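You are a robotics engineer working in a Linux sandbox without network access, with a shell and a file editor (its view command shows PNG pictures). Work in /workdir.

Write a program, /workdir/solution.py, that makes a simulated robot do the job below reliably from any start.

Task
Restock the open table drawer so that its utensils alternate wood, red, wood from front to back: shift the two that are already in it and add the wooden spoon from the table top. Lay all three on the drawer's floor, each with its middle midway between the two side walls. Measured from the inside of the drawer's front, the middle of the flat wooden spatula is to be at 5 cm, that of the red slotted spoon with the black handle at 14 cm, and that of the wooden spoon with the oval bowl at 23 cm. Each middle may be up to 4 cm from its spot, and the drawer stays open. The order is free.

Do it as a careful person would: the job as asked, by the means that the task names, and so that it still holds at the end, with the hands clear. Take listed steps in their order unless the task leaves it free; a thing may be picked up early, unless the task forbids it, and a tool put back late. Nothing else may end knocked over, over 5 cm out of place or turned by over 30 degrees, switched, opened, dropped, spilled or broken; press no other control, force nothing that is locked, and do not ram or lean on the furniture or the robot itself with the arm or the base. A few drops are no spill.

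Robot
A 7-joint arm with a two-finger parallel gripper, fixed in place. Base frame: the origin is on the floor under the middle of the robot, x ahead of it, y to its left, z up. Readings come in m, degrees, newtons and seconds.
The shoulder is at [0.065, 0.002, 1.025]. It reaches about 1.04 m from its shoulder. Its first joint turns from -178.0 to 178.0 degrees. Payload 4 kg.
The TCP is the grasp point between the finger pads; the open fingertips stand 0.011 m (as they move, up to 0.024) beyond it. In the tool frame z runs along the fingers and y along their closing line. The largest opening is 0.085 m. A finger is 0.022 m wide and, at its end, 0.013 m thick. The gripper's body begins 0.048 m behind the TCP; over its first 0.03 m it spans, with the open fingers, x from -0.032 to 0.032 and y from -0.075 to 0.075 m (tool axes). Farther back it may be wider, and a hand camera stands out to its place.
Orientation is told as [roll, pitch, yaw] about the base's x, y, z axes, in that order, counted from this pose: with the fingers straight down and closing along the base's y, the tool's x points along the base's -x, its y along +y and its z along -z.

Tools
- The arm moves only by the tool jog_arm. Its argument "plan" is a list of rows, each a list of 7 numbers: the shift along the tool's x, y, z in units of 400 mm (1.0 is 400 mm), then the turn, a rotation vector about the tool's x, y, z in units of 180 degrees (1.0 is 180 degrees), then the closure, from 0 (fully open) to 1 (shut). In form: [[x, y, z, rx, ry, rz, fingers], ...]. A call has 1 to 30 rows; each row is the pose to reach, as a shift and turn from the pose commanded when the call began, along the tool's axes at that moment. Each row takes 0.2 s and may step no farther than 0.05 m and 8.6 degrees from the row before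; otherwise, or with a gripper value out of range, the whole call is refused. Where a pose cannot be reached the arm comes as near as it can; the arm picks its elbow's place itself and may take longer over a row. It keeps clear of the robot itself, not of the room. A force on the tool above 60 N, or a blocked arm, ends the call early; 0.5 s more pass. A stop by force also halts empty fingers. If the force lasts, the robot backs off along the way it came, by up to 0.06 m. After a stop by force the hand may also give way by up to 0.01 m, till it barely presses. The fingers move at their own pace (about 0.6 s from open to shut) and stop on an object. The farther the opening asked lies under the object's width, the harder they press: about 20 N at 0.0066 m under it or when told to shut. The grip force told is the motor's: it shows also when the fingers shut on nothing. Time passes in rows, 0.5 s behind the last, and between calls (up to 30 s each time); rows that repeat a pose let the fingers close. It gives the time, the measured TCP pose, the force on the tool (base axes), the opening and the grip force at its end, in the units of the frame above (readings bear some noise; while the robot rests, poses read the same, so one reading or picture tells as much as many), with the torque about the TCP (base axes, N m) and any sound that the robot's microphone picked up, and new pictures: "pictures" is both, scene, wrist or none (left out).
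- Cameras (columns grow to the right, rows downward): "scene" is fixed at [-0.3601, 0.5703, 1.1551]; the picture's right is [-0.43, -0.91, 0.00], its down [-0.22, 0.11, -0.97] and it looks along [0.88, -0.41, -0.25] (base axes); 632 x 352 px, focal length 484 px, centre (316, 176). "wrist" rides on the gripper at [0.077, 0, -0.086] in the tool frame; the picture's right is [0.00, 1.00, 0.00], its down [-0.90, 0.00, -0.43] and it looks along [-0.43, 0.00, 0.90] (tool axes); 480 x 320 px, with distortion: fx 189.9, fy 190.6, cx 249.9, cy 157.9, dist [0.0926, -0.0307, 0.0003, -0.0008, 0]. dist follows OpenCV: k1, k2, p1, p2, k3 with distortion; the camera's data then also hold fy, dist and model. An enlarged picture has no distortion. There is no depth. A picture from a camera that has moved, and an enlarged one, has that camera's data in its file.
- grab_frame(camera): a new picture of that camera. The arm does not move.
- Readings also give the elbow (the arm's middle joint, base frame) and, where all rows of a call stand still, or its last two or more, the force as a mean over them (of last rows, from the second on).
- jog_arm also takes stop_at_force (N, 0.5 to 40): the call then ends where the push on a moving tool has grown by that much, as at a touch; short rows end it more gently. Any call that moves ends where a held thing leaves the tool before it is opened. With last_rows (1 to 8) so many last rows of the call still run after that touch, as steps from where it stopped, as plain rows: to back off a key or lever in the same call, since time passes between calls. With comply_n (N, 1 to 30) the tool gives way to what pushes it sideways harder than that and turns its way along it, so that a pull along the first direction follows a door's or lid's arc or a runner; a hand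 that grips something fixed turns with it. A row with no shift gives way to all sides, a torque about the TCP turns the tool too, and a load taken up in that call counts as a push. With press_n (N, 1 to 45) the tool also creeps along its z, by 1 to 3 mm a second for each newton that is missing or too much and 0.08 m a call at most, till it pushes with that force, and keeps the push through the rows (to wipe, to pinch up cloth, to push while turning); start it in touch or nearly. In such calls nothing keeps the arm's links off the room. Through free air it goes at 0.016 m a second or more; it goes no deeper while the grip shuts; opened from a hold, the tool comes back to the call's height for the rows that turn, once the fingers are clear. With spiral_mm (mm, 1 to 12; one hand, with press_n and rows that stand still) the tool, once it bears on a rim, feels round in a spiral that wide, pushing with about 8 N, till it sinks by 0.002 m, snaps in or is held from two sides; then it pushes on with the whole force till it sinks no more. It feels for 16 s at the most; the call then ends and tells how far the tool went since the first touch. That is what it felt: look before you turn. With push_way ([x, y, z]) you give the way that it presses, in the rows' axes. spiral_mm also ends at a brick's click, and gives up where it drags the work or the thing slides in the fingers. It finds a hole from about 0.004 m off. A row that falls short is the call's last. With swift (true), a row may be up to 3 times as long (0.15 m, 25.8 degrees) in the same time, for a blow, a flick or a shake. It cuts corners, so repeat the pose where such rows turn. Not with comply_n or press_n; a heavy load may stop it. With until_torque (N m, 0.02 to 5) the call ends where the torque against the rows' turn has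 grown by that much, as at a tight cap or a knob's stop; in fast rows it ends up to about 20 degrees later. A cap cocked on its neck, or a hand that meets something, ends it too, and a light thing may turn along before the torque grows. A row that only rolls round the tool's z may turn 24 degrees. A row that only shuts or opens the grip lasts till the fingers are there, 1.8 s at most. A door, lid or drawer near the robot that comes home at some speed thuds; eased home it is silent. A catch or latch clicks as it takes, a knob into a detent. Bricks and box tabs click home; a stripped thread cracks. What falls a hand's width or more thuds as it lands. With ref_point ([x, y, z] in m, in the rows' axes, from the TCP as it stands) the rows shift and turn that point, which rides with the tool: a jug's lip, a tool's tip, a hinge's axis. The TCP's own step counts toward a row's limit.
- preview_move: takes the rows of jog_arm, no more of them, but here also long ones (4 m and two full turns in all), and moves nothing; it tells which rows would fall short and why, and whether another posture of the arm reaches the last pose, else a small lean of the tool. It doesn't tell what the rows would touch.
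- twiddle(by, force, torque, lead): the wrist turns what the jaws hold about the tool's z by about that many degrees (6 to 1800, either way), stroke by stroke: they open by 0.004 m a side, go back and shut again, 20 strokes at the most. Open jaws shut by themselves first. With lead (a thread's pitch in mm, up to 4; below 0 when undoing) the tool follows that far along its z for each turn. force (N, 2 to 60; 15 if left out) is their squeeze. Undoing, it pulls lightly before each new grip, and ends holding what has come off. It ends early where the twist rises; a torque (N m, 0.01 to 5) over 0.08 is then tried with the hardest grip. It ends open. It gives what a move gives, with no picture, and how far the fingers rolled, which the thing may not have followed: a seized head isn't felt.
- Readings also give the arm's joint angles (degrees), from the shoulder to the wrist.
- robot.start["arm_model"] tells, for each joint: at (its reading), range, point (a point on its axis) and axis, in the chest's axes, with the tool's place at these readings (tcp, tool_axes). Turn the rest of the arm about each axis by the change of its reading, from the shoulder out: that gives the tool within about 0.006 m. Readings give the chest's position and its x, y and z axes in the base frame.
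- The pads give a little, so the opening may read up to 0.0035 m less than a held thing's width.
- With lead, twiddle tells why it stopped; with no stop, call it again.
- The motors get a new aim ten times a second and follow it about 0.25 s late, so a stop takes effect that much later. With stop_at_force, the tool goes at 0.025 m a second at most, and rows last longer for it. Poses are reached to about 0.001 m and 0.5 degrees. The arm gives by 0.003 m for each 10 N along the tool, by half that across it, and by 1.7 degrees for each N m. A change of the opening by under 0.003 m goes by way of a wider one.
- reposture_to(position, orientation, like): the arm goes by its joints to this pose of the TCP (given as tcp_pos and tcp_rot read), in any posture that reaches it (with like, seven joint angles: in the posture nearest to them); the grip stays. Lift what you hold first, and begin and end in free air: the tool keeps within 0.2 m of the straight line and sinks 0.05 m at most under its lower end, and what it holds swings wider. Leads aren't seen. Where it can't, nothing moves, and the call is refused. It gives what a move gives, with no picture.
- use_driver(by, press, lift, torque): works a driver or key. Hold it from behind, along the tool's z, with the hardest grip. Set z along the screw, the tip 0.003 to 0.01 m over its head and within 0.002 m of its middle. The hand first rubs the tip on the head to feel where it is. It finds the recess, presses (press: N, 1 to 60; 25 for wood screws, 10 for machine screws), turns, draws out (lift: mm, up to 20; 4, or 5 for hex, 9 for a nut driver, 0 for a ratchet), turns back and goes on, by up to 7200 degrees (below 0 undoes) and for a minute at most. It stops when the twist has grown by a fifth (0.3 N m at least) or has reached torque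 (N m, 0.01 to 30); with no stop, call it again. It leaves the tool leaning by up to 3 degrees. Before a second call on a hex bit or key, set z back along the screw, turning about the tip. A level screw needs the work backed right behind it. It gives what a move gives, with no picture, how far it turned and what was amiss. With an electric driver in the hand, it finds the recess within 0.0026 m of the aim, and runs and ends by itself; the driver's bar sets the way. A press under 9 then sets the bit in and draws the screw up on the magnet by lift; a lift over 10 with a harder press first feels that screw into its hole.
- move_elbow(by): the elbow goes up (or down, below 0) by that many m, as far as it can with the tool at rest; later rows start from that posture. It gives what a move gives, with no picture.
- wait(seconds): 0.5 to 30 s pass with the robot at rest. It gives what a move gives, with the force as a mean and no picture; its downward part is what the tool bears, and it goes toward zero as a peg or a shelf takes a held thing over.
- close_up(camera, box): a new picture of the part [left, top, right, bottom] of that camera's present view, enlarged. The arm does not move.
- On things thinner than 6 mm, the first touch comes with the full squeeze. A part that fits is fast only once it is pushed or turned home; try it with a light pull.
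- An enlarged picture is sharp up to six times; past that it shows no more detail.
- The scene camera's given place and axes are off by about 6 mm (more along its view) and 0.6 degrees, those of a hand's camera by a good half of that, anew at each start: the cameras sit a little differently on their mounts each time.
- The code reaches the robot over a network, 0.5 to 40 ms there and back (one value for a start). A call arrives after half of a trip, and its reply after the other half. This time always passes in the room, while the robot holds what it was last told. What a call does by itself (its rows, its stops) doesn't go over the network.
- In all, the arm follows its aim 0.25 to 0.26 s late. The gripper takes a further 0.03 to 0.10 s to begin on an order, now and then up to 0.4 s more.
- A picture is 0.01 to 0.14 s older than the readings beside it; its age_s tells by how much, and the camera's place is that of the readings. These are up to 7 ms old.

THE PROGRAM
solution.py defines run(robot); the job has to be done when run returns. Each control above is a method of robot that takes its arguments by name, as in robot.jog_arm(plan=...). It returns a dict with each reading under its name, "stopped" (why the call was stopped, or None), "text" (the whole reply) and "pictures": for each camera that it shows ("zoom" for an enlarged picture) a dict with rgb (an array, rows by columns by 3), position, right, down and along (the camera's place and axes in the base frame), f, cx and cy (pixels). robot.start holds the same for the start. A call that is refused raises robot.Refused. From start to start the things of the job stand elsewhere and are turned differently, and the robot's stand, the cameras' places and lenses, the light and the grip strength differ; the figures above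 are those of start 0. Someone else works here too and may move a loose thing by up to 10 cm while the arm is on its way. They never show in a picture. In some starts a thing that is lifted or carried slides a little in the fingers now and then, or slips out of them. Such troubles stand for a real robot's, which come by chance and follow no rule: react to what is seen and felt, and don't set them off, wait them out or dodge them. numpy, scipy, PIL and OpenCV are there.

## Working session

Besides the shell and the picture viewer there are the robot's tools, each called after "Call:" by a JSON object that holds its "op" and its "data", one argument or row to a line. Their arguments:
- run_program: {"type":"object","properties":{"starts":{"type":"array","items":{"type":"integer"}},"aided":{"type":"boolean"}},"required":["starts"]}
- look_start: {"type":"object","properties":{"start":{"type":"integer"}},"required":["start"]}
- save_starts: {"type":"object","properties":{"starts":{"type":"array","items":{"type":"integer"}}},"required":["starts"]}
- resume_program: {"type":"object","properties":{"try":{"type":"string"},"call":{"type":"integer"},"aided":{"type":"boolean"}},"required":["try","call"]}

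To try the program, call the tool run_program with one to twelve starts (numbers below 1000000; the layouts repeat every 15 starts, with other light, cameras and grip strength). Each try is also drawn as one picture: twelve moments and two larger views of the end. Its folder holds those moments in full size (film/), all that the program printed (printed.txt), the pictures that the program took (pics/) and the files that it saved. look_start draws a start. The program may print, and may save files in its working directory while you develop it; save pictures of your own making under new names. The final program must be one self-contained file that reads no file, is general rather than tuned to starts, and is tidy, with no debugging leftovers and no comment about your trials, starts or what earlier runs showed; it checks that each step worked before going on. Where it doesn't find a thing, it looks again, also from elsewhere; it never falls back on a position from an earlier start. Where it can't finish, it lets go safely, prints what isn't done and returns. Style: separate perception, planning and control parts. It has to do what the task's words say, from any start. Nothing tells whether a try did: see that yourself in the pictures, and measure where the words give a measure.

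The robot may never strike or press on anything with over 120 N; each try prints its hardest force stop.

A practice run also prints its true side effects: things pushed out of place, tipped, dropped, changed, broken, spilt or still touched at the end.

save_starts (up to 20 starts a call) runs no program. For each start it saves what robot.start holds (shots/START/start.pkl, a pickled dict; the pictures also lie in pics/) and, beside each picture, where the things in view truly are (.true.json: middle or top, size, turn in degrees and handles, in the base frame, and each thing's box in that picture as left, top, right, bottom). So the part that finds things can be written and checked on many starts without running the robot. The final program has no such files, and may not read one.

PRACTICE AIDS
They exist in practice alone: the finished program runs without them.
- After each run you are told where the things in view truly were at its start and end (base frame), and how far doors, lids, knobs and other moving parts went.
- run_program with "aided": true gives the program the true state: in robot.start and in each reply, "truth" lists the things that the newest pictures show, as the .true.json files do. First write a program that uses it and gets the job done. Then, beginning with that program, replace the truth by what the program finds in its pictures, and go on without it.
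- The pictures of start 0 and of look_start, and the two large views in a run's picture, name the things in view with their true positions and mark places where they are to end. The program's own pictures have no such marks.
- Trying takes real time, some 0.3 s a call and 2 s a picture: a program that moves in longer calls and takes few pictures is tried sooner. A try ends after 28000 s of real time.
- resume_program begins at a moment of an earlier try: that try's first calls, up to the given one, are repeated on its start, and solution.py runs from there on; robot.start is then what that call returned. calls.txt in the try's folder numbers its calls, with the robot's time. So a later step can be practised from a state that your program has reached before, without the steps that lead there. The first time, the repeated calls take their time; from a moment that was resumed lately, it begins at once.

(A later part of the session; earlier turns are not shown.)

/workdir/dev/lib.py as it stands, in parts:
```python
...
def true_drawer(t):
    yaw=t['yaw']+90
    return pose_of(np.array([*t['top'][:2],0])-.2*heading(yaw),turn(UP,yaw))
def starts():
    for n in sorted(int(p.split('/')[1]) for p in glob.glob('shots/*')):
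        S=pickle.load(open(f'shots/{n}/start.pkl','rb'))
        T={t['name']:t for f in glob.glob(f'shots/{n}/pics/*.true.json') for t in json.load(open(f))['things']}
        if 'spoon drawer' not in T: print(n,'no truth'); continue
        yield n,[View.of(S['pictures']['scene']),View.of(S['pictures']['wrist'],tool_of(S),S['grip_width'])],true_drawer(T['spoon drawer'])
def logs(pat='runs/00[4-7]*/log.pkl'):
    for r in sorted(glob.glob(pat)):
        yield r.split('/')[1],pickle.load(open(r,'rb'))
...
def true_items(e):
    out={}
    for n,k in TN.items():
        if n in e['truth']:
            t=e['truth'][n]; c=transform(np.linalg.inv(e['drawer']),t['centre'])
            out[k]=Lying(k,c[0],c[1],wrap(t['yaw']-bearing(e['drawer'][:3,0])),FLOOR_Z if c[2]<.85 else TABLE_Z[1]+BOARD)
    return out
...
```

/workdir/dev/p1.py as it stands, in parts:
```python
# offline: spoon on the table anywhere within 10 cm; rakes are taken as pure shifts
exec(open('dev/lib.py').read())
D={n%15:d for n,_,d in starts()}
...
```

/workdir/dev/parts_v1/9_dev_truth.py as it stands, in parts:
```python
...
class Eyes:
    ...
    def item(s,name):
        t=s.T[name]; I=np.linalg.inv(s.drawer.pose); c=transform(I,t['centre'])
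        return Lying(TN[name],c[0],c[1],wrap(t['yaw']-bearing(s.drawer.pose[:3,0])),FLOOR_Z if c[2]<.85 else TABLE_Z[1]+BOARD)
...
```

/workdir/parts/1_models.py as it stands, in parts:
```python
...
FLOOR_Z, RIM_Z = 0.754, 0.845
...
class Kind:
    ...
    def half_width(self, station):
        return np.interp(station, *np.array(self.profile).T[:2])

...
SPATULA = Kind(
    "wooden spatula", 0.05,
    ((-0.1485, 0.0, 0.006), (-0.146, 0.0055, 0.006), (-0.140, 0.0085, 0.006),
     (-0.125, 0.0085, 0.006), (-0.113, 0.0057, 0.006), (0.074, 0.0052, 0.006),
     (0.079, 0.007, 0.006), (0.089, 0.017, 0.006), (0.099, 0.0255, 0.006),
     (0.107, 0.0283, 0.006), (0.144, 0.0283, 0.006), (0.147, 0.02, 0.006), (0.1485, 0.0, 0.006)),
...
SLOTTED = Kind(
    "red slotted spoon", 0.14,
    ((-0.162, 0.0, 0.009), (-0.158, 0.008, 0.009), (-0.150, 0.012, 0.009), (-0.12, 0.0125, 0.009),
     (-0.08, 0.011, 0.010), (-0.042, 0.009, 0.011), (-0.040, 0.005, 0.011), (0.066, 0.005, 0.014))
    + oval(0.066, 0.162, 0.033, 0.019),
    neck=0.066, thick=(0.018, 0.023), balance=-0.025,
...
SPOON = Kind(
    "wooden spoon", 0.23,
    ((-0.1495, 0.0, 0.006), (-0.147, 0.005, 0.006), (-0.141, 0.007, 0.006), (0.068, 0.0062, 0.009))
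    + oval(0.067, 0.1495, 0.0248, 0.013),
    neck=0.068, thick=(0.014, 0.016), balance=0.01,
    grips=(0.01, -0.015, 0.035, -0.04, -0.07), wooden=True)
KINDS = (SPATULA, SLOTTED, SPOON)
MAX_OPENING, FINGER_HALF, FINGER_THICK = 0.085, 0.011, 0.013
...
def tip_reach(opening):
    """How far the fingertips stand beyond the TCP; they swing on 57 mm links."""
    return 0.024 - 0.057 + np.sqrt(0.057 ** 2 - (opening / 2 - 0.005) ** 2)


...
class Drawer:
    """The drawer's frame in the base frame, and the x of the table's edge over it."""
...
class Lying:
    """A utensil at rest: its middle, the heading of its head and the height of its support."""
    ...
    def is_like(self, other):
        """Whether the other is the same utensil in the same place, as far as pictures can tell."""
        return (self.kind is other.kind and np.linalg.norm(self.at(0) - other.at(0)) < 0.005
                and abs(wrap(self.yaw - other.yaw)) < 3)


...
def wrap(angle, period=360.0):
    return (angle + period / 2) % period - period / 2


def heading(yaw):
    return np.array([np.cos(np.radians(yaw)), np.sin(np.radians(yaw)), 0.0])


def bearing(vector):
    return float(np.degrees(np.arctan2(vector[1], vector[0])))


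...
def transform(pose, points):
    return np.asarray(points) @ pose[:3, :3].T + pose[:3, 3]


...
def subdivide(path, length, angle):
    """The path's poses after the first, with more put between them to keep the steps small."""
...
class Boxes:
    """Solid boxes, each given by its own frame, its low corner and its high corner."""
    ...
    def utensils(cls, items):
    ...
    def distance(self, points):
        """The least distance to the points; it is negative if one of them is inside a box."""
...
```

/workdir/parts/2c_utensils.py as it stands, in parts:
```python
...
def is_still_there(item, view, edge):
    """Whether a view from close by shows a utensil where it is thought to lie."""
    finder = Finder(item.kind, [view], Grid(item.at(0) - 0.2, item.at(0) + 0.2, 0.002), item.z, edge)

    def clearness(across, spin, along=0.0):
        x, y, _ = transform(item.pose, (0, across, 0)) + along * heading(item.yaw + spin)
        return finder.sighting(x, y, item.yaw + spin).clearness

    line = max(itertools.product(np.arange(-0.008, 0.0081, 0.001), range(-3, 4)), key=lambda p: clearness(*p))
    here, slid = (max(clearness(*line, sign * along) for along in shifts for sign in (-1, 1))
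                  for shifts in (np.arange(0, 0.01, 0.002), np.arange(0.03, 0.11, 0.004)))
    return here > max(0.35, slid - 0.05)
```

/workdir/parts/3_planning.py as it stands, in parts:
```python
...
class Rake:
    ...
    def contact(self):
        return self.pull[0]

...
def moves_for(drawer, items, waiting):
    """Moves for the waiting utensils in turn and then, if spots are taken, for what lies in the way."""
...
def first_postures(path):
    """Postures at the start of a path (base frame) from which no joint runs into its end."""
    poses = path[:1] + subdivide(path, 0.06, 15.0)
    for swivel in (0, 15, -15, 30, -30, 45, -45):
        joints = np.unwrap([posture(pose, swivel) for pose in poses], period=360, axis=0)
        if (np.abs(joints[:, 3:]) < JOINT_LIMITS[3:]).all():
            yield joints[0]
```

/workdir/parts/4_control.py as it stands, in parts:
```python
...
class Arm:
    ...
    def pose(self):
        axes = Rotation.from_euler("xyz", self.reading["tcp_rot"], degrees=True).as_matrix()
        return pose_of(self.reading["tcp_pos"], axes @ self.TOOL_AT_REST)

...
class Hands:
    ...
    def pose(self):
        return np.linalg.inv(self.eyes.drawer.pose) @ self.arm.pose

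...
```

```bash
cd /workdir; ls runs/011_start64 runs/011_start64/film | head -40; for s in 75 61 64 70; do echo == $s; grep -v -e swing -e ' go ' runs/011_start$s/dbg.txt | cut -c1-190; done; python3 dev/w3.py 011_start75 011_start61 011_start62 011_start63 011_start64 011_start70
```

```text
runs/011_start64:
calls.txt
dbg.txt
film
film.png
log2.pkl
pics
printed.txt
solution.py

runs/011_start64/film:
00_0s.png
01_24s.png
02_39s.png
03_60s.png
04_98s.png
05_113s.png
06_142s.png
07_170s.png
08_212s.png
09_258s.png
10_301s.png
11_352s.png
== 75
9 fit_drawer  -> [Drawer [0.2977 0.2099] 45.12 e0.2868 top[0.439 0.352 0.   ], [-0.      0.0003 -0.0042], 0.5000] (0.2s)
17 fit_drawer  -> [Drawer [0.3021 0.211 ] 45.25 e0.2862 top[0.443 0.353 0.   ], [ 0.001  -0.0022 -0.0046], 0.7857] (0.4s)
19 find_in_drawer  -> [<n spatula 0.133 0.000 -90.4 z0.754>c0.70/1.00, <ted spoon 0.322 -0.003 -113.8 z0.754>c0.63/0.85] (5.2s)
do Transfer <n spatula 0.133 0.000 -90.4 z0.754> g[[0.0, 0.0, -1.0], [0.133, -0.01, 0.778]] p[[-0.342, -0.0, -0.94], [0.066, -0.01, 0.786]]
40 feel_down  -> 0.0001 (0.0s)
41 is_still_there  -> False (0.5s)
grasp SETBACK the wooden spatula isn't where it was [0.5, 0.6, 0.7] 0.0384
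do SETBACK the wooden spatula isn't where it was [-0.9, 0.0, -0.6] 0.0382
56 find_in_drawer  -> [<n spatula 0.183 -0.029 -87.7 z0.754>c0.69/1.00, <ted spoon 0.326 -0.005 -115.6 z0.754>c0.65/0.81] (4.8s)
do Transfer <n spatula 0.183 -0.029 -87.7 z0.754> g[[0.0, 0.0, -1.0], [0.184, -0.039, 0.778]] p[[-0.342, -0.0, -0.94], [0.066, -0.01, 0.786]]
76 feel_down  -> -0.0001 (0.0s)
77 is_still_there  -> True (0.6s)
79 grasp  -> None (0.6s) 0.0116
88 feel_down  -> 0.0001 (0.0s)
98 do  -> True (0.7s)
103 find_in_drawer  -> [<n spatula 0.058 -0.000 -89.8 z0.754>c0.71/1.00, <ted spoon 0.326 -0.005 -115.6 z0.754>c0.65/0.81] (4.6s)
do Rake <ted spoon 0.326 -0.005 -115.6 z0.754> o0.0 [[0.899, -0.0, -0.438], [0.311, -0.045, 0.774]] [[0.574, -0.0, -0.819], [0.222, -0.045, 0.78]]
136 feel_down  -> 0.0055 (0.0s)
150 do  -> True (0.1s)
158 find_in_drawer  -> [<n spatula 0.057 -0.001 -89.9 z0.754>c0.71/1.00, <ted spoon 0.252 0.014 -128.7 z0.754>c0.79/1.00] (5.2s)
do Transfer <ted spoon 0.252 0.014 -128.7 z0.754> g[[0.354, 0.318, -0.88], [0.225, -0.019, 0.782]] p[[-0.0, 0.469, -0.883], [0.14, -0.042, 0.781]]
180 feel_down  -> -0.0008 (0.0s)
181 is_still_there  -> True (0.5s)
183 grasp  -> None (0.6s) 0.009
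191 feel_down  -> 0.0014 (0.0s)
202 do  -> True (0.7s)
206 find_in_drawer  -> [<n spatula 0.057 -0.000 -90.0 z0.754>c0.65/1.00, <ted spoon 0.135 0.002 -90.5 z0.754>c0.77/1.00] (5.5s)
216 find_on_table  -> <den spoon 0.459 -0.264 -89.5 z0.911>c0.83/1.00 (2.9s)
227 find_on_table  -> <den spoon 0.461 -0.262 -90.8 z0.911>c0.91/1.00 (2.8s)
do Rake <den spoon 0.461 -0.262 -90.8 z0.911> o0.055 [[0.574, -0.008, -0.819], [0.482, -0.272, 0.933]] [[0.342, -0.005, -0.94], [0.375, -0.271, 0.933]]
252 feel_down  -> 0.0003 (0.0s)
262 do  -> True (0.1s)
279 find_in_drawer  -> [<n spatula 0.058 -0.001 -89.9 z0.754>c0.63/1.00, <ted spoon 0.135 0.002 -90.4 z0.754>c0.78/1.00] (5.3s)
292 find_on_table  -> <den spoon 0.362 -0.254 -90.3 z0.911>c0.87/0.83 (2.8s)
298 find_on_table  -> <den spoon 0.362 -0.259 -90.3 z0.911>c0.93/1.00 (3.4s)
do Transfer <den spoon 0.362 -0.259 -90.3 z0.911> g[[0.167, -0.26, -0.951], [0.358, -0.263, 0.94]] p[[0.33, -0.259, -0.908], [0.218, -0.003, 0.788]]
316 feel_down  -> -0.0006 (0.0s)
317 is_still_there  -> True (0.5s)
319 grasp  -> None (0.5s) 0.0111
340 feel_down  -> -0.0003 (0.0s)
350 do  -> True (0.7s)
355 find_in_drawer  -> [<n spatula 0.058 -0.000 -89.8 z0.754>c0.68/1.00, <ted spoon 0.136 0.003 -90.6 z0.754>c0.79/1.00, <den spoon 0.228 0.000 -90.3 z0.754>c0.78/1.00] (5.8s)
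362 drawer_is_open  -> True (0.2s)
== 61
8 fit_drawer  -> [Drawer [0.4962 0.3322] -44.72 e0.2864 top[0.638 0.191 0.   ], [-0.0009 -0.0016  0.0046], 1.0000] (0.2s)
13 fit_drawer  -> [Drawer [0.4922 0.3333] -44.74 e0.2862 top[0.634 0.193 0.   ], [-0.0019 -0.0041  0.0034], 0.8750] (0.3s)
15 find_in_drawer  -> [<n spatula 0.133 0.000 -90.4 z0.754>c0.68/1.00, <ted spoon 0.268 -0.001 -98.5 z0.754>c0.77/1.00] (4.7s)
do Transfer <n spatula 0.133 0.000 -90.4 z0.754> g[[0.0, 0.0, -1.0], [0.133, -0.01, 0.778]] p[[-0.342, -0.0, -0.94], [0.066, -0.01, 0.786]]
41 feel_down  -> 0.0000 (0.0s)
42 is_still_there  -> False (0.5s)
grasp SETBACK the wooden spatula isn't where it was [-0.4, -0.4, 0.0] 0.0389
do SETBACK the wooden spatula isn't where it was [-0.2, 0.2, 0.1] 0.0389
56 find_in_drawer  -> [<n spatula 0.045 0.047 -96.4 z0.754>c0.63/0.94, <ted spoon 0.266 -0.001 -98.9 z0.754>c0.76/1.00] (5.6s)
do Rake <n spatula 0.045 0.047 -96.4 z0.754> o0.0 [[-0.656, 0.0, -0.755], [0.029, 0.042, 0.779]] [[-0.342, 0.0, -0.94], [0.116, 0.042, 0.78]]
84 feel_down  -> -0.0006 (0.0s)
98 do  -> True (0.1s)
113 find_in_drawer  -> [<n spatula 0.126 0.045 -90.4 z0.754>c0.65/1.00, <ted spoon 0.268 -0.002 -98.3 z0.754>c0.78/1.00] (4.9s)
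do Transfer <n spatula 0.126 0.045 -90.4 z0.754> g[[0.0, 0.0, -1.0], [0.125, 0.035, 0.778]] p[[-0.342, -0.0, -0.94], [0.066, -0.01, 0.786]]
140 feel_down  -> 0.0000 (0.0s)
141 is_still_there  -> True (0.5s)
143 grasp  -> None (0.6s) 0.0115
150 feel_down  -> -0.0012 (0.0s)
161 do  -> True (0.7s)
166 find_in_drawer  -> [<n spatula 0.055 0.001 -89.6 z0.754>c0.62/1.00, <ted spoon 0.266 -0.001 -98.9 z0.754>c0.75/1.00] (5.2s)
do Rake <ted spoon 0.266 -0.001 -98.9 z0.754> o0.055 [[0.707, -0.0, -0.707], [0.297, 0.024, 0.775]] [[0.342, -0.0, -0.94], [0.172, 0.024, 0.776]]
196 feel_down  -> 0.0000 (0.0s)
212 do  -> True (0.1s)
217 find_in_drawer  -> [<n spatula 0.056 -0.000 -89.8 z0.754>c0.64/1.00, <ted spoon 0.160 -0.009 -76.9 z0.754>c0.73/1.00] (5.2s)
do Transfer <ted spoon 0.160 -0.009 -76.9 z0.754> g[[0.0, 0.0, -1.0], [0.146, 0.049, 0.778]] p[[0.0, 0.0, -1.0], [0.14, 0.06, 0.778]]
243 feel_down  -> -0.0003 (0.0s)
244 is_still_there  -> True (0.6s)
246 grasp  -> None (0.6s) 0.0207
250 feel_down  -> -0.0000 (0.0s)
261 do  -> True (0.7s)
266 find_in_drawer  -> [<n spatula 0.055 0.001 -89.7 z0.754>c0.61/1.00, <ted spoon 0.139 0.004 -90.4 z0.754>c0.75/1.00] (5.3s)
280 find_on_table  -> <den spoon 0.459 -0.260 -89.8 z0.911>c0.88/0.77 (3.0s)
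285 find_on_table  -> <den spoon 0.459 -0.262 -89.8 z0.911>c0.90/1.00 (3.0s)
do Transfer <den spoon 0.459 -0.262 -89.8 z0.911> g[[0.0, 0.0, -1.0], [0.459, -0.272, 0.935]] p[[0.342, 0.0, -0.94], [0.218, -0.01, 0.786]]
302 feel_down  -> 0.0005 (0.0s)
302 is_still_there  -> True (0.5s)
304 grasp  -> None (0.5s) 0.0111
326 feel_down  -> 0.0001 (0.0s)
337 do  -> True (0.7s)
341 find_in_drawer  -> [<n spatula 0.056 0.001 -89.9 z0.754>c0.61/1.00, <ted spoon 0.139 0.004 -90.5 z0.754>c0.75/1.00, <den spoon 0.226 -0.000 -89.7 z0.754>c0.78/1.00] (5.6s)
348 drawer_is_open  -> True (0.1s)
== 64
7 fit_drawer  -> [Drawer [ 0.6846 -0.1127] -90.03 e0.2858 top[ 0.685 -0.313  0.   ], [-0.0002  0.0001 -0.0018], 0.8000] (0.2s)
14 fit_drawer  -> [Drawer [ 0.6853 -0.1127] -90.04 e0.2862 top[ 0.685 -0.313  0.   ], [-0.0011  0.0001 -0.0024], 0.9000] (0.3s)
16 find_in_drawer  -> [<n spatula 0.133 0.002 -90.4 z0.754>c0.67/1.00, <ted spoon 0.264 -0.011 -75.4 z0.754>c0.78/1.00] (5.0s)
do Transfer <n spatula 0.133 0.002 -90.4 z0.754> g[[0.0, 0.0, -1.0], [0.133, -0.008, 0.778]] p[[-0.342, -0.0, -0.94], [0.066, -0.01, 0.786]]
37 feel_down  -> 0.0000 (0.0s)
38 is_still_there  -> True (0.5s)
39 grasp  -> None (0.5s) 0.0116
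46 feel_down  -> 0.0009 (0.0s)
57 do  -> True (0.6s)
61 find_in_drawer  -> [<n spatula 0.057 0.001 -90.5 z0.754>c0.71/1.00, <ted spoon 0.264 -0.011 -75.5 z0.754>c0.79/1.00] (5.1s)
do Rake <ted spoon 0.264 -0.011 -75.5 z0.754> o0.055 [[0.656, -0.0, -0.755], [0.291, 0.013, 0.776]] [[0.342, -0.0, -0.94], [0.172, 0.013, 0.776]]
92 feel_down  -> 0.0001 (0.0s)
107 do  -> True (0.1s)
115 find_in_drawer  -> [<n spatula 0.057 0.002 -90.5 z0.754>c0.70/1.00, <ted spoon 0.160 -0.028 -64.4 z0.754>c0.74/1.00] (5.1s)
do Transfer <ted spoon 0.160 -0.028 -64.4 z0.754> g[[0.079, 0.038, -0.996], [0.133, 0.026, 0.78]] p[[0.0, 0.0, -1.0], [0.14, -0.06, 0.778]]
115 do  -> False (0.1s)
do Transfer <ted spoon 0.160 -0.028 -64.4 z0.754> g[[-0.112, 0.233, -0.966], [0.136, 0.023, 0.78]] p[[-0.0, 0.259, -0.966], [0.14, 0.056, 0.78]]
136 feel_down  -> -0.0001 (0.0s)
137 is_still_there  -> True (0.6s)
139 grasp  -> None (0.7s) 0.0214
144 feel_down  -> 0.0007 (0.0s)
155 do  -> True (0.7s)
160 find_in_drawer  -> [<n spatula 0.058 0.001 -90.5 z0.754>c0.69/1.00, <ted spoon 0.139 0.000 -90.3 z0.754>c0.76/1.00] (5.4s)
171 find_on_table  -> <den spoon 0.460 -0.253 -90.1 z0.911>c0.86/0.80 (3.0s)
177 find_on_table  -> <den spoon 0.460 -0.261 -89.7 z0.911>c0.93/1.00 (3.3s)
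do Transfer <den spoon 0.460 -0.261 -89.7 z0.911> g[[-0.001, 0.259, -0.966], [0.46, -0.276, 0.937]] p[[0.33, 0.259, -0.908], [0.218, -0.017, 0.788]]
198 feel_down  -> 0.0006 (0.0s)
199 is_still_there  -> True (0.5s)
200 grasp  -> None (0.5s) 0.0115
do SETBACK stopped in row 4: the held thing left the tool; the commanded pose is now the measured one [0.7, 0.3, -0.7] 0.0247
214 find_in_drawer  -> [<n spatula 0.057 0.001 -90.5 z0.754>c0.69/1.00, <ted spoon 0.139 0.000 -90.3 z0.754>c0.76/1.00] (5.1s)
225 find_on_table  -> <den spoon 0.457 -0.252 -88.3 z0.911>c0.86/0.80 (3.1s)
231 find_on_table  -> <den spoon 0.459 -0.257 -87.9 z0.911>c0.92/1.00 (3.2s)
do Transfer <den spoon 0.459 -0.257 -87.9 z0.911> g[[-0.009, 0.259, -0.966], [0.459, -0.272, 0.937]] p[[0.33, 0.259, -0.908], [0.218, -0.017, 0.788]]
251 feel_down  -> 0.0005 (0.0s)
252 is_still_there  -> True (0.5s)
254 grasp  -> None (0.5s) 0.0112
do SETBACK stopped in row 8: the held thing left the tool; the commanded pose is now the measured one [0.7, -0.9, 0.1] 0.0248
269 find_in_drawer  -> [<n spatula 0.058 0.001 -90.5 z0.754>c0.70/1.00, <ted spoon 0.139 0.001 -90.3 z0.754>c0.76/1.00] (5.6s)
280 find_on_table  -> <den spoon 0.427 -0.250 -88.3 z0.911>c0.86/0.77 (2.9s)
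287 find_on_table  -> <den spoon 0.428 -0.254 -87.8 z0.911>c0.92/1.00 (3.3s)
do Transfer <den spoon 0.428 -0.254 -87.8 z0.911> g[[-0.01, 0.259, -0.966], [0.428, -0.268, 0.937]] p[[0.33, 0.259, -0.908], [0.218, -0.017, 0.788]]
308 feel_down  -> 0.0003 (0.0s)
309 is_still_there  -> True (0.5s)
311 grasp  -> None (0.5s) 0.0112
330 feel_down  -> -0.0006 (0.0s)
341 do  -> True (0.7s)
345 find_in_drawer  -> [<n spatula 0.057 0.001 -90.5 z0.754>c0.69/1.00, <ted spoon 0.139 0.000 -90.3 z0.754>c0.77/1.00, <den spoon 0.227 -0.000 -90.1 z0.754>c0.75/1.00] (5.6s)
352 drawer_is_open  -> True (0.1s)
== 70
5 fit_drawer  -> [Drawer [0.3596 0.2329] -0.16 e0.2863 top[0.56  0.232 0.   ], [-0.0002 -0.0013  0.0035], 0.8333] (0.2s)
22 fit_drawer  -> [Drawer [0.3621 0.235 ] -0.06 e0.2866 top[0.562 0.235 0.   ], [0.0011 0.0004 0.004 ], 0.6875] (0.4s)
24 find_in_drawer  -> [<n spatula 0.133 -0.000 -90.3 z0.754>c0.68/1.00, <ted spoon 0.280 0.018 63.7 z0.754>c0.71/0.85] (5.1s)
do Transfer <n spatula 0.133 -0.000 -90.3 z0.754> g[[0.0, 0.0, -1.0], [0.133, -0.01, 0.778]] p[[-0.342, -0.0, -0.94], [0.066, -0.01, 0.786]]
54 feel_down  -> -0.0003 (0.0s)
55 is_still_there  -> True (0.5s)
56 grasp  -> None (0.5s) 0.0117
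63 feel_down  -> 0.0003 (0.0s)
74 do  -> True (0.6s)
79 find_in_drawer  -> [<n spatula 0.056 0.003 -90.1 z0.754>c0.69/1.00, <ted spoon 0.280 0.019 63.7 z0.754>c0.73/0.85] (4.9s)
do Rake <ted spoon 0.280 0.019 63.7 z0.754> o0.055 [[0.866, -0.0, -0.5], [0.307, -0.003, 0.773]] [[0.342, -0.0, -0.94], [0.172, -0.003, 0.776]]
110 feel_down  -> -0.0003 (0.0s)
126 do  -> True (0.1s)
134 find_in_drawer  -> [<n spatula 0.051 0.001 -90.4 z0.754>c0.65/1.00, <ted spoon 0.197 0.059 27.9 z0.754>c0.71/1.00] (5.3s)
do Transfer <ted spoon 0.197 0.059 27.9 z0.754> g[[0.0, 0.0, -1.0], [0.144, 0.031, 0.778]] p[[0.0, 0.0, -1.0], [0.14, -0.06, 0.778]]
160 feel_down  -> -0.0001 (0.0s)
161 is_still_there  -> True (0.5s)
163 grasp  -> None (0.6s) 0.0211
171 feel_down  -> 0.0013 (0.0s)
182 do  -> True (0.7s)
186 find_in_drawer  -> [<n spatula 0.051 0.003 -90.4 z0.754>c0.65/1.00, <ted spoon 0.140 0.006 90.2 z0.754>c0.74/1.00] (5.8s)
200 find_on_table  -> <den spoon 0.461 -0.257 -89.7 z0.911>c0.85/0.97 (2.8s)
206 find_on_table  -> <den spoon 0.462 -0.261 -89.7 z0.911>c0.93/1.00 (3.3s)
do Rake <den spoon 0.462 -0.261 -89.7 z0.911> o0.055 [[0.423, 0.002, -0.906], [0.486, -0.271, 0.933]] [[0.342, 0.002, -0.94], [0.376, -0.271, 0.933]]
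231 feel_down  -> 0.0006 (0.0s)
240 do  -> True (0.1s)
255 find_in_drawer  -> [<n spatula 0.051 0.003 -90.4 z0.754>c0.65/1.00, <ted spoon 0.139 0.005 90.2 z0.754>c0.75/1.00] (4.9s)
268 find_on_table  -> <den spoon 0.364 -0.254 -89.9 z0.911>c0.88/0.80 (3.9s)
276 find_on_table  -> <den spoon 0.365 -0.259 -89.0 z0.911>c0.94/1.00 (3.4s)
do Transfer <den spoon 0.365 -0.259 -89.0 z0.911> g[[0.0, 0.0, -1.0], [0.365, -0.269, 0.935]] p[[0.342, 0.0, -0.94], [0.218, -0.01, 0.786]]
293 feel_down  -> 0.0006 (0.0s)
294 is_still_there  -> True (0.5s)
296 grasp  -> None (0.5s) 0.0112
316 feel_down  -> 0.0000 (0.0s)
326 do  -> True (0.6s)
331 find_in_drawer  -> [<n spatula 0.051 0.002 -90.5 z0.754>c0.63/1.00, <ted spoon 0.139 0.004 90.2 z0.754>c0.78/1.00, <den spoon 0.229 -0.001 -90.3 z0.754>c0.78/1.00] (5.8s)
338 drawer_is_open  -> True (0.1s)
011_start75 40.8 wooden spatula [0.008 1.   ] 0.14 0.14 0.5698061
011_start75 77.1 wooden spatula [-0.001  0.   ] 0.56 0.48 0.5649567
011_start75 181.1 red slotted spoon [0.002 0.   ] 0.82 0.49 0.42302176
011_start75 317.2 wooden spoon [-0.001  0.   ] 0.91 0.65 0.61366343
011_start61 41.5 wooden spatula [0.006 3.   ] 0.07 0.11 0.6637808
011_start61 141.3 wooden spatula [-0.001  0.   ] 0.51 0.43 0.6339534
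011_start61 243.5 red slotted spoon [ 0. -1.] 0.85 0.71 0.46965158
011_start61 302.5 wooden spoon [0.002 0.   ] 0.83 0.64 0.6732664
011_start62 36.8 wooden spatula [0.001 1.   ] 0.54 0.44 0.5889911
011_start62 136.3 red slotted spoon [-0.001  1.   ] 0.81 0.57 0.43670887
011_start62 197.8 wooden spoon [0.001 0.   ] 0.84 0.67 0.6423898
011_start63 54.9 wooden spatula [0. 1.] 0.54 0.53 0.551929
011_start63 164.4 red slotted spoon [0. 0.] 0.77 0.6 0.37341774
011_start63 225.6 wooden spoon [0. 0.] 0.86 0.81 0.47507104
011_start64 37.6 wooden spatula [0.001 1.   ] 0.58 0.55 0.5314449
011_start64 137.0 red slotted spoon [0.001 0.   ] 0.8 0.54 0.36212426
011_start64 198.7 wooden spoon [ 0.002 -2.   ] 0.84 0.82 0.4325445
011_start64 251.8 wooden spoon [ 0.002 -1.   ] 0.86 0.82 0.42951798
011_start64 308.9 wooden spoon [ 0.001 -1.   ] 0.85 0.8 0.43058968
011_start70 54.6 wooden spatula [0.001 1.   ] 0.52 0.43 0.5769049
011_start70 161.0 red slotted spoon [0. 0.] 0.83 0.63 0.43670887
011_start70 293.7 wooden spoon [0. 0.] 0.89 0.73 0.59889436
```

View /workdir/dev/v.png

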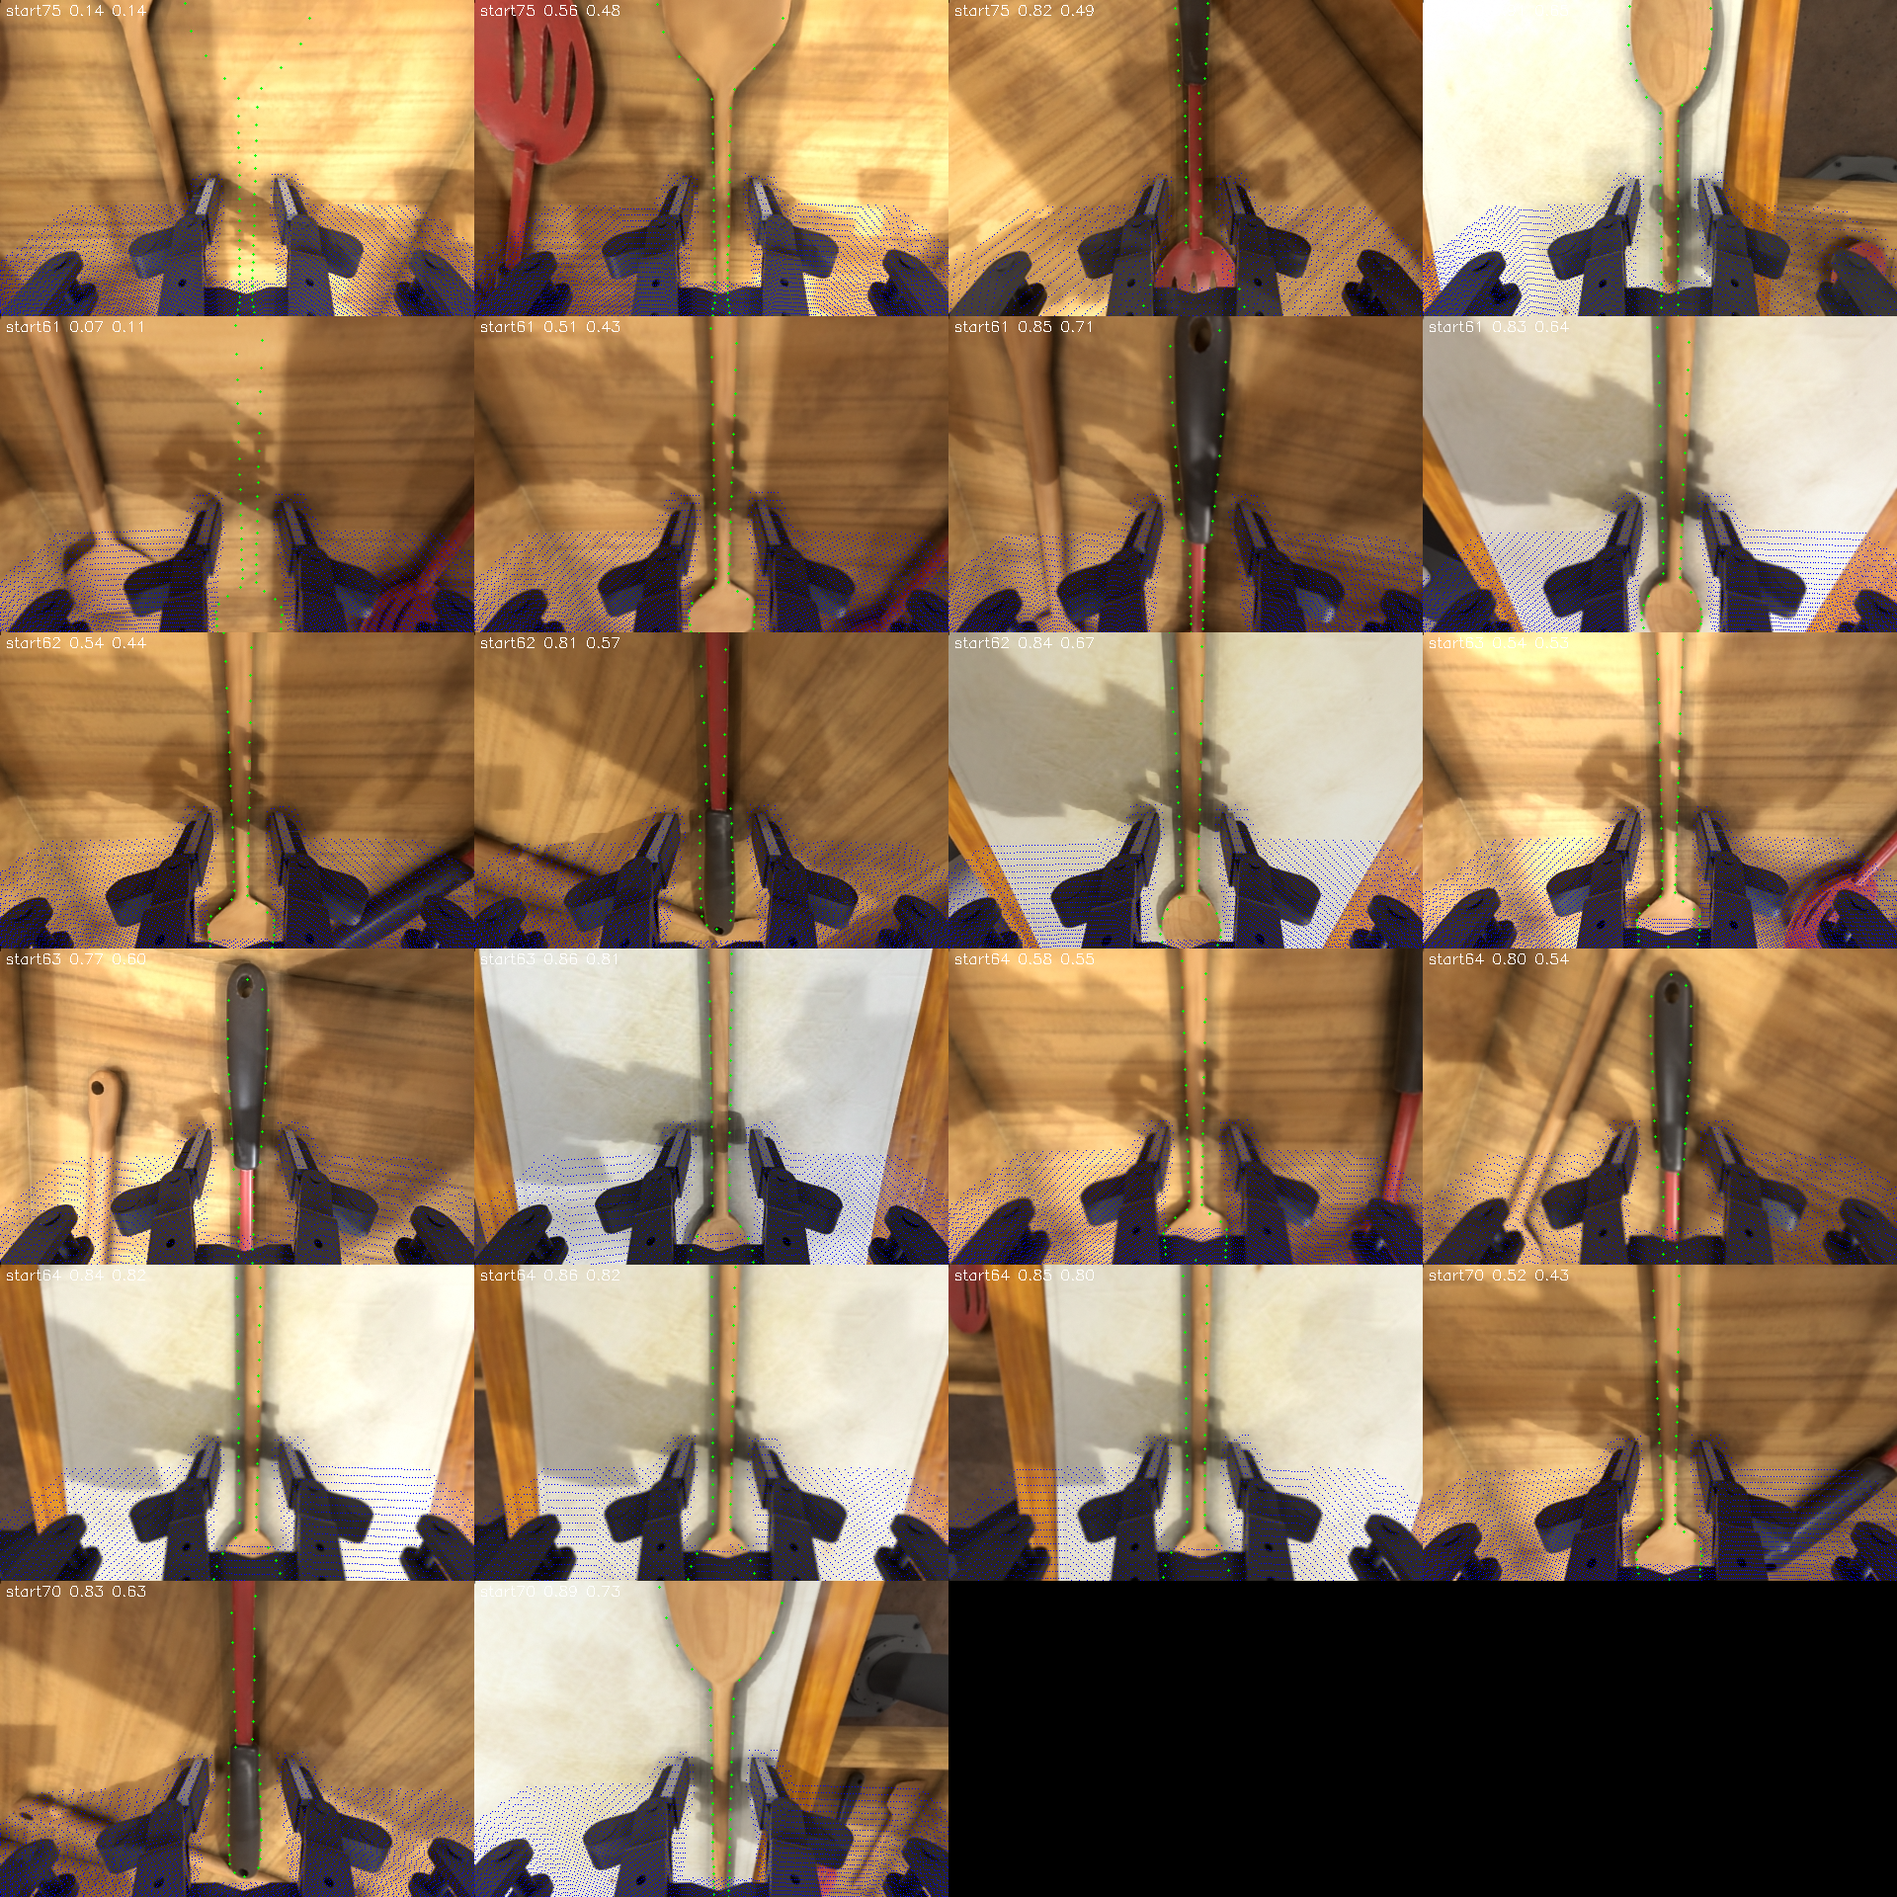

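```bash
cd /workdir && sed -i 's/return here > max(0.35, slid - 0.05)/return here > max(0.3, slid - 0.02)/' parts/2c_utensils.py && cat > dev/p2.py <<'E'
# offline: whole jobs with a quasi-static push model, from displaced and dropped utensils
exec(open('dev/lib.py').read())
D={};I={}
for n in range(15):
    T={t['name']:t for f in glob.glob(f'shots/{n}/pics/*.true.json') for t in json.load(open(f))['things']}
    D[n]=true_drawer(T['spoon drawer']); I[n]=true_items(dict(truth=T,drawer=D[n]))
for r,log in logs():
    n=int(r.split('start')[1])%15
    for e in log:
        if SLOTTED not in I[n] and 'truth' in e and 'slotted spoon' in e['truth']: I[n][SLOTTED]=true_items(e)[SLOTTED]
def feasible(dr,m): return next(first_postures([dr.pose@p for p in m.path]),None) is not None
def inside(it):
    f=it.footprint; return f[:,0].min()>.002 and f[:,0].max()<.398 and abs(f[:,1]).max()<.223
def free(it,others): return Boxes.utensils(others).distance(it.footprint)>0 if others else True
def push(it,m):
    k=it.kind; c2=.11**2
    def tips(p): 
        s=np.sign(p[:3,0]@m.way) or 1
        ys=[0] if m.opening==0 else [-m.opening/2,m.opening/2]
        return [transform(p,(s*FINGER_HALF,y,tip_reach(m.opening)))[:2] for y in ys]
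    P=subdivide(m.pull,.001,5); pos=np.array([it.x,it.y]); yaw=it.yaw
    side=None; stuck=None
    for p in P:
        for j,t in enumerate(tips(p)):
            a=heading(yaw)[:2]; nrm=np.array([-a[1],a[0]]); nrm*=np.sign(nrm@m.way[:2])
            s=(t-pos)@a; pen=(t-pos)@nrm+k.half_width(s)
            if abs(s)>k.half_length or pen<=0: continue
            pen=min(pen,.0012); r=(s-k.balance); com=pos+k.balance*a
            v=pen/(1+r*r/c2); w=v*r/c2*(a[0]*nrm[1]-a[1]*nrm[0])
            yaw+=np.degrees(w); pos=com+v*nrm-k.balance*heading(yaw)[:2]
    return replace(it,x=pos[0],y=pos[1],yaw=wrap(yaw))
def job(dr,items):
    s='';laid=set();last=None;old=[];worst=0
    for step in range(14):
        oth=lambda it:[o for o in items if o is not it]
        def settled(it):
            e,k=(.033,20) if it.kind in laid else (.02,8)
            return it.error<e and it.skew<k and not Boxes.utensils(oth(it)).distance(it.footprint)<-.004
        wait=sorted((i for i in items if not settled(i)),key=lambda i:i.kind is not last)
        if not wait: return s,worst
        t=time.process_time()
        m=next((m for m in moves_for(dr,items,wait) if sum(o.item.is_like(m.item) and np.abs(o.contact-m.contact).max()<.02 for o in old)<2 and feasible(dr,m)),None); worst=max(worst,time.process_time()-t)
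        if m is None: return s+' FAIL '+str([(i.kind.name[-7:],round(i.x,3),round(i.y,3),round(i.yaw)) for i in items]),worst
        old.append(m); it=m.item; last=it.kind; laid.discard(last); tag='PLO'[KINDS.index(last)]
        if isinstance(m,Transfer):
            p=m.place@np.linalg.inv(m.contact)@it.pose; new=Lying(last,p[0,3],p[1,3],bearing(p[:3,0]),FLOOR_Z); laid.add(last); s+=tag
        else: new=push(it,m); s+=tag.lower()
        items=[new if i is it else i for i in items]
    return s+' LOOP',worst
mode=sys.argv[1]; rng=np.random.default_rng(int(sys.argv[2]))
for trial in range(int(sys.argv[3])):
    n=trial%15; dr=Drawer(D[n],.286)
    if SLOTTED not in I[n]: print(n,'?'); continue
    sp=Lying(SPATULA,.133,0,-90,FLOOR_Z); sl=I[n][SLOTTED]; sp2=Lying(SPATULA,.055,0,-90,FLOOR_Z); sl2=Lying(SLOTTED,.138,0,90*np.sign(sl.yaw),FLOOR_Z)
    while 1:
        d=heading(rng.uniform(0,360))*rng.uniform(.05,.1); a=rng.uniform(-8,8)
        mv=lambda i:replace(i,x=i.x+d[0],y=i.y+d[1],yaw=i.yaw+a)
        if mode=='P': items=[mv(sp),sl]
        if mode=='L': items=[mv(sl),sp2]
        if mode=='L0': items=[mv(sl),sp]
        if mode=='O': items=[Lying(SPOON,rng.uniform(.17,.35),rng.uniform(-.06,.06),rng.choice([90,-90])+rng.normal()*15,FLOOR_Z),sp2,sl2]
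        if inside(items[0]) and (mode=='O' or free(items[0],items[1:])): break
    i=items[0]; r,w=job(dr,sorted(items,key=lambda i:KINDS.index(i.kind)))
    print(n,'%.3f %.3f %.0f'%(i.x,i.y,i.yaw),r,'%.0fs'%w,flush=True)
E
(timeout 560 python3 dev/p2.py L 1 45 > dev/pL.txt 2>&1 &  timeout 560 python3 dev/p2.py P 1 45 > dev/pP.txt 2>&1; wait); paste dev/pL.txt dev/pP.txt | column -t -s$'\t' | cut -c1-220
```

```text
bash: column: command not found
```

```bash
cd /workdir && cat dev/pL.txt; echo; cat dev/pP.txt
```

```text
0 0.229 -0.011 -121 L 1s
1 0.330 -0.022 -99 llL 4s
2 0.257 0.081 56 L 0s
3 0.233 0.032 -107 lL 2s
4 0.283 0.047 -72 lL 2s
5 0.288 0.054 -68 lL 2s
6 0.240 0.006 95 lL 2s
7 0.311 -0.015 -101 lL 3s
8 0.371 0.047 -94 pPpPpPpPpPpPpP LOOP 6s
9 0.254 -0.012 118 lL 2s
10 0.208 0.018 67 L 0s
11 0.281 -0.049 73 lL 2s
12 0.296 0.031 -85 lL 2s
13 0.294 0.064 -69 lL 2s
14 0.246 -0.052 108 llllllllllL 71s

0 0.195 -0.021 -91 PllL 4s
1 0.166 -0.062 -89 PlL 2s
2 0.079 0.016 -92 PlL 2s
3 0.151 0.060 -86 PlL 2s
4 0.119 0.073 -82 PlL 2s
5 0.217 -0.021 -89 pPlL 3s
6 0.123 0.057 -82 PlL 2s
7 0.077 -0.006 -88 PlL 2s
8 0.207 0.019 -91 PlL 2s
9 0.209 0.031 -84 PllL 3s
10 0.080 -0.035 -85 PlL 2s
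11 0.058 -0.005 -86 lL 2s
12 0.187 0.073 -87 PlL 2s
13 0.147 -0.058 -85 PlL 2s
14 0.152 0.050 -84 PlL 2s
0 0.193 -0.072 -90 PllL 4s
1 0.125 0.050 -88 PlL 2s
2 0.189 -0.044 -89 PlL 2s
3 0.159 -0.046 -85 PlL 2s
4 0.168 0.059 -93 PlL 2s
5 0.112 -0.055 -92 PlL 2s
6 0.196 0.002 -91 PlL 2s
7 0.091 0.065 -95 PlL 2s
8 0.195 -0.002 -94 PlL 2s
9 0.189 0.028 -86 PlL 3s
10 0.115 -0.053 -92 PlL 2s
11 0.060 0.040 -91 pPlL 2s
12 0.054 -0.048 -86 pPlL 2s
13 0.085 0.054 -92 PlL 2s
14 0.107 0.060 -89 PlL 2s
0 0.105 -0.070 -97 PllL 4s
1 0.073 0.004 -96 PlL 2s
2 0.044 -0.003 -93 lL 2s
3 0.165 -0.046 -86 PlL 2s
4 0.160 0.064 -94 PlL 2s
5 0.171 -0.058 -82 PlL 2s
6 0.073 -0.060 -90 PlL 2s
7 0.108 0.065 -83 PlL 2s
8 0.081 0.063 -92 PlL 2s
9 0.078 0.051 -98 PlL 3s
10 0.132 -0.072 -95 PlL 2s
11 0.062 -0.056 -88 pPlL 2s
12 0.076 0.067 -98 PlL 2s
13 0.068 0.022 -90 pPlL 2s
14 0.065 0.058 -88 pPlL 2s
```

```bash
cd /workdir && python3 - <<'E'
s=open('dev/p2.py').read()
a=s.index("mode=sys.argv[1]")
head=s[:a].replace("        old.append(m);","        if VERB: print('  ',type(m).__name__,m.item.kind.name,'%.3f %.3f %.0f'%(m.item.x,m.item.y,m.item.yaw),getattr(m,'opening',''),m.contact[:3,2:].T.round(3).tolist(),(m.place if isinstance(m,Transfer) else m.pull[-1])[:3,2:].T.round(3).tolist(),'%.1fs'%(time.process_time()-t),flush=True)\n        old.append(m);")+"VERB=0\n"
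open('dev/sim.py','w').write(head)
open('dev/p2.py','w').write("exec(open('dev/sim.py').read())\n"+s[a:])
E
cat > dev/p3.py <<'E'
exec(open('dev/sim.py').read()); VERB=1
print({n:(round(I[n][SLOTTED].x,3),round(I[n][SLOTTED].y,3),round(I[n][SLOTTED].yaw)) for n in I})
n=int(sys.argv[1]); print(job(Drawer(D[n],.286),[Lying(SPATULA,.055,0,-90,FLOOR_Z),Lying(SLOTTED,*map(float,sys.argv[2:5]),FLOOR_Z)]))
E
timeout 300 python3 dev/p3.py 14 .246 -.052 108
```

```text
{0: (np.float64(0.327), np.float64(-0.004), -115), 1: (np.float64(0.268), np.float64(-0.001), -98), 2: (np.float64(0.3), np.float64(0.003), 59), 3: (np.float64(0.287), np.float64(0.016), -105), 4: (np.float64(0.265), np.float64(-0.013), -76), 5: (np.float64(0.302), np.float64(-0.019), -76), 6: (np.float64(0.296), np.float64(0.012), 93), 7: (np.float64(0.237), np.float64(-0.034), -100), 8: (np.float64(0.295), np.float64(0.016), -100), 9: (np.float64(0.307), np.float64(0.023), 113), 10: (np.float64(0.283), np.float64(0.023), 63), 11: (np.float64(0.267), np.float64(0.009), 68), 12: (np.float64(0.277), np.float64(-0.019), -91), 13: (np.float64(0.302), np.float64(0.014), -71), 14: (np.float64(0.263), np.float64(0.038), 111)}
   Rake red slotted spoon 0.246 -0.052 108 0.055 [[0.656, -0.0, -0.755], [0.29, -0.076, 0.776]] [[0.342, -0.0, -0.94], [0.172, -0.076, 0.776]] 1.9s
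   Rake red slotted spoon 0.158 -0.073 100 0.055 [[0.259, -0.0, -0.966], [0.201, -0.097, 0.776]] [[0.259, -0.0, -0.966], [0.137, -0.097, 0.776]] 61.4s
   Rake red slotted spoon 0.118 -0.078 95 0.0 [[-0.259, 0.0, -0.966], [0.09, -0.053, 0.78]] [[-0.259, 0.0, -0.966], [0.152, -0.053, 0.78]] 59.9s
   Rake red slotted spoon 0.160 -0.077 86 0.055 [[0.259, -0.0, -0.966], [0.193, -0.102, 0.776]] [[0.259, -0.0, -0.966], [0.124, -0.102, 0.776]] 63.8s
   Rake red slotted spoon 0.113 -0.074 86 0.0 [[-0.259, 0.0, -0.966], [0.088, -0.049, 0.78]] [[-0.259, 0.0, -0.966], [0.15, -0.049, 0.78]] 27.5s
   Rake red slotted spoon 0.152 -0.080 77 0.055 [[0.259, -0.0, -0.966], [0.189, -0.104, 0.776]] [[0.259, -0.0, -0.966], [0.122, -0.104, 0.776]] 48.3s
```

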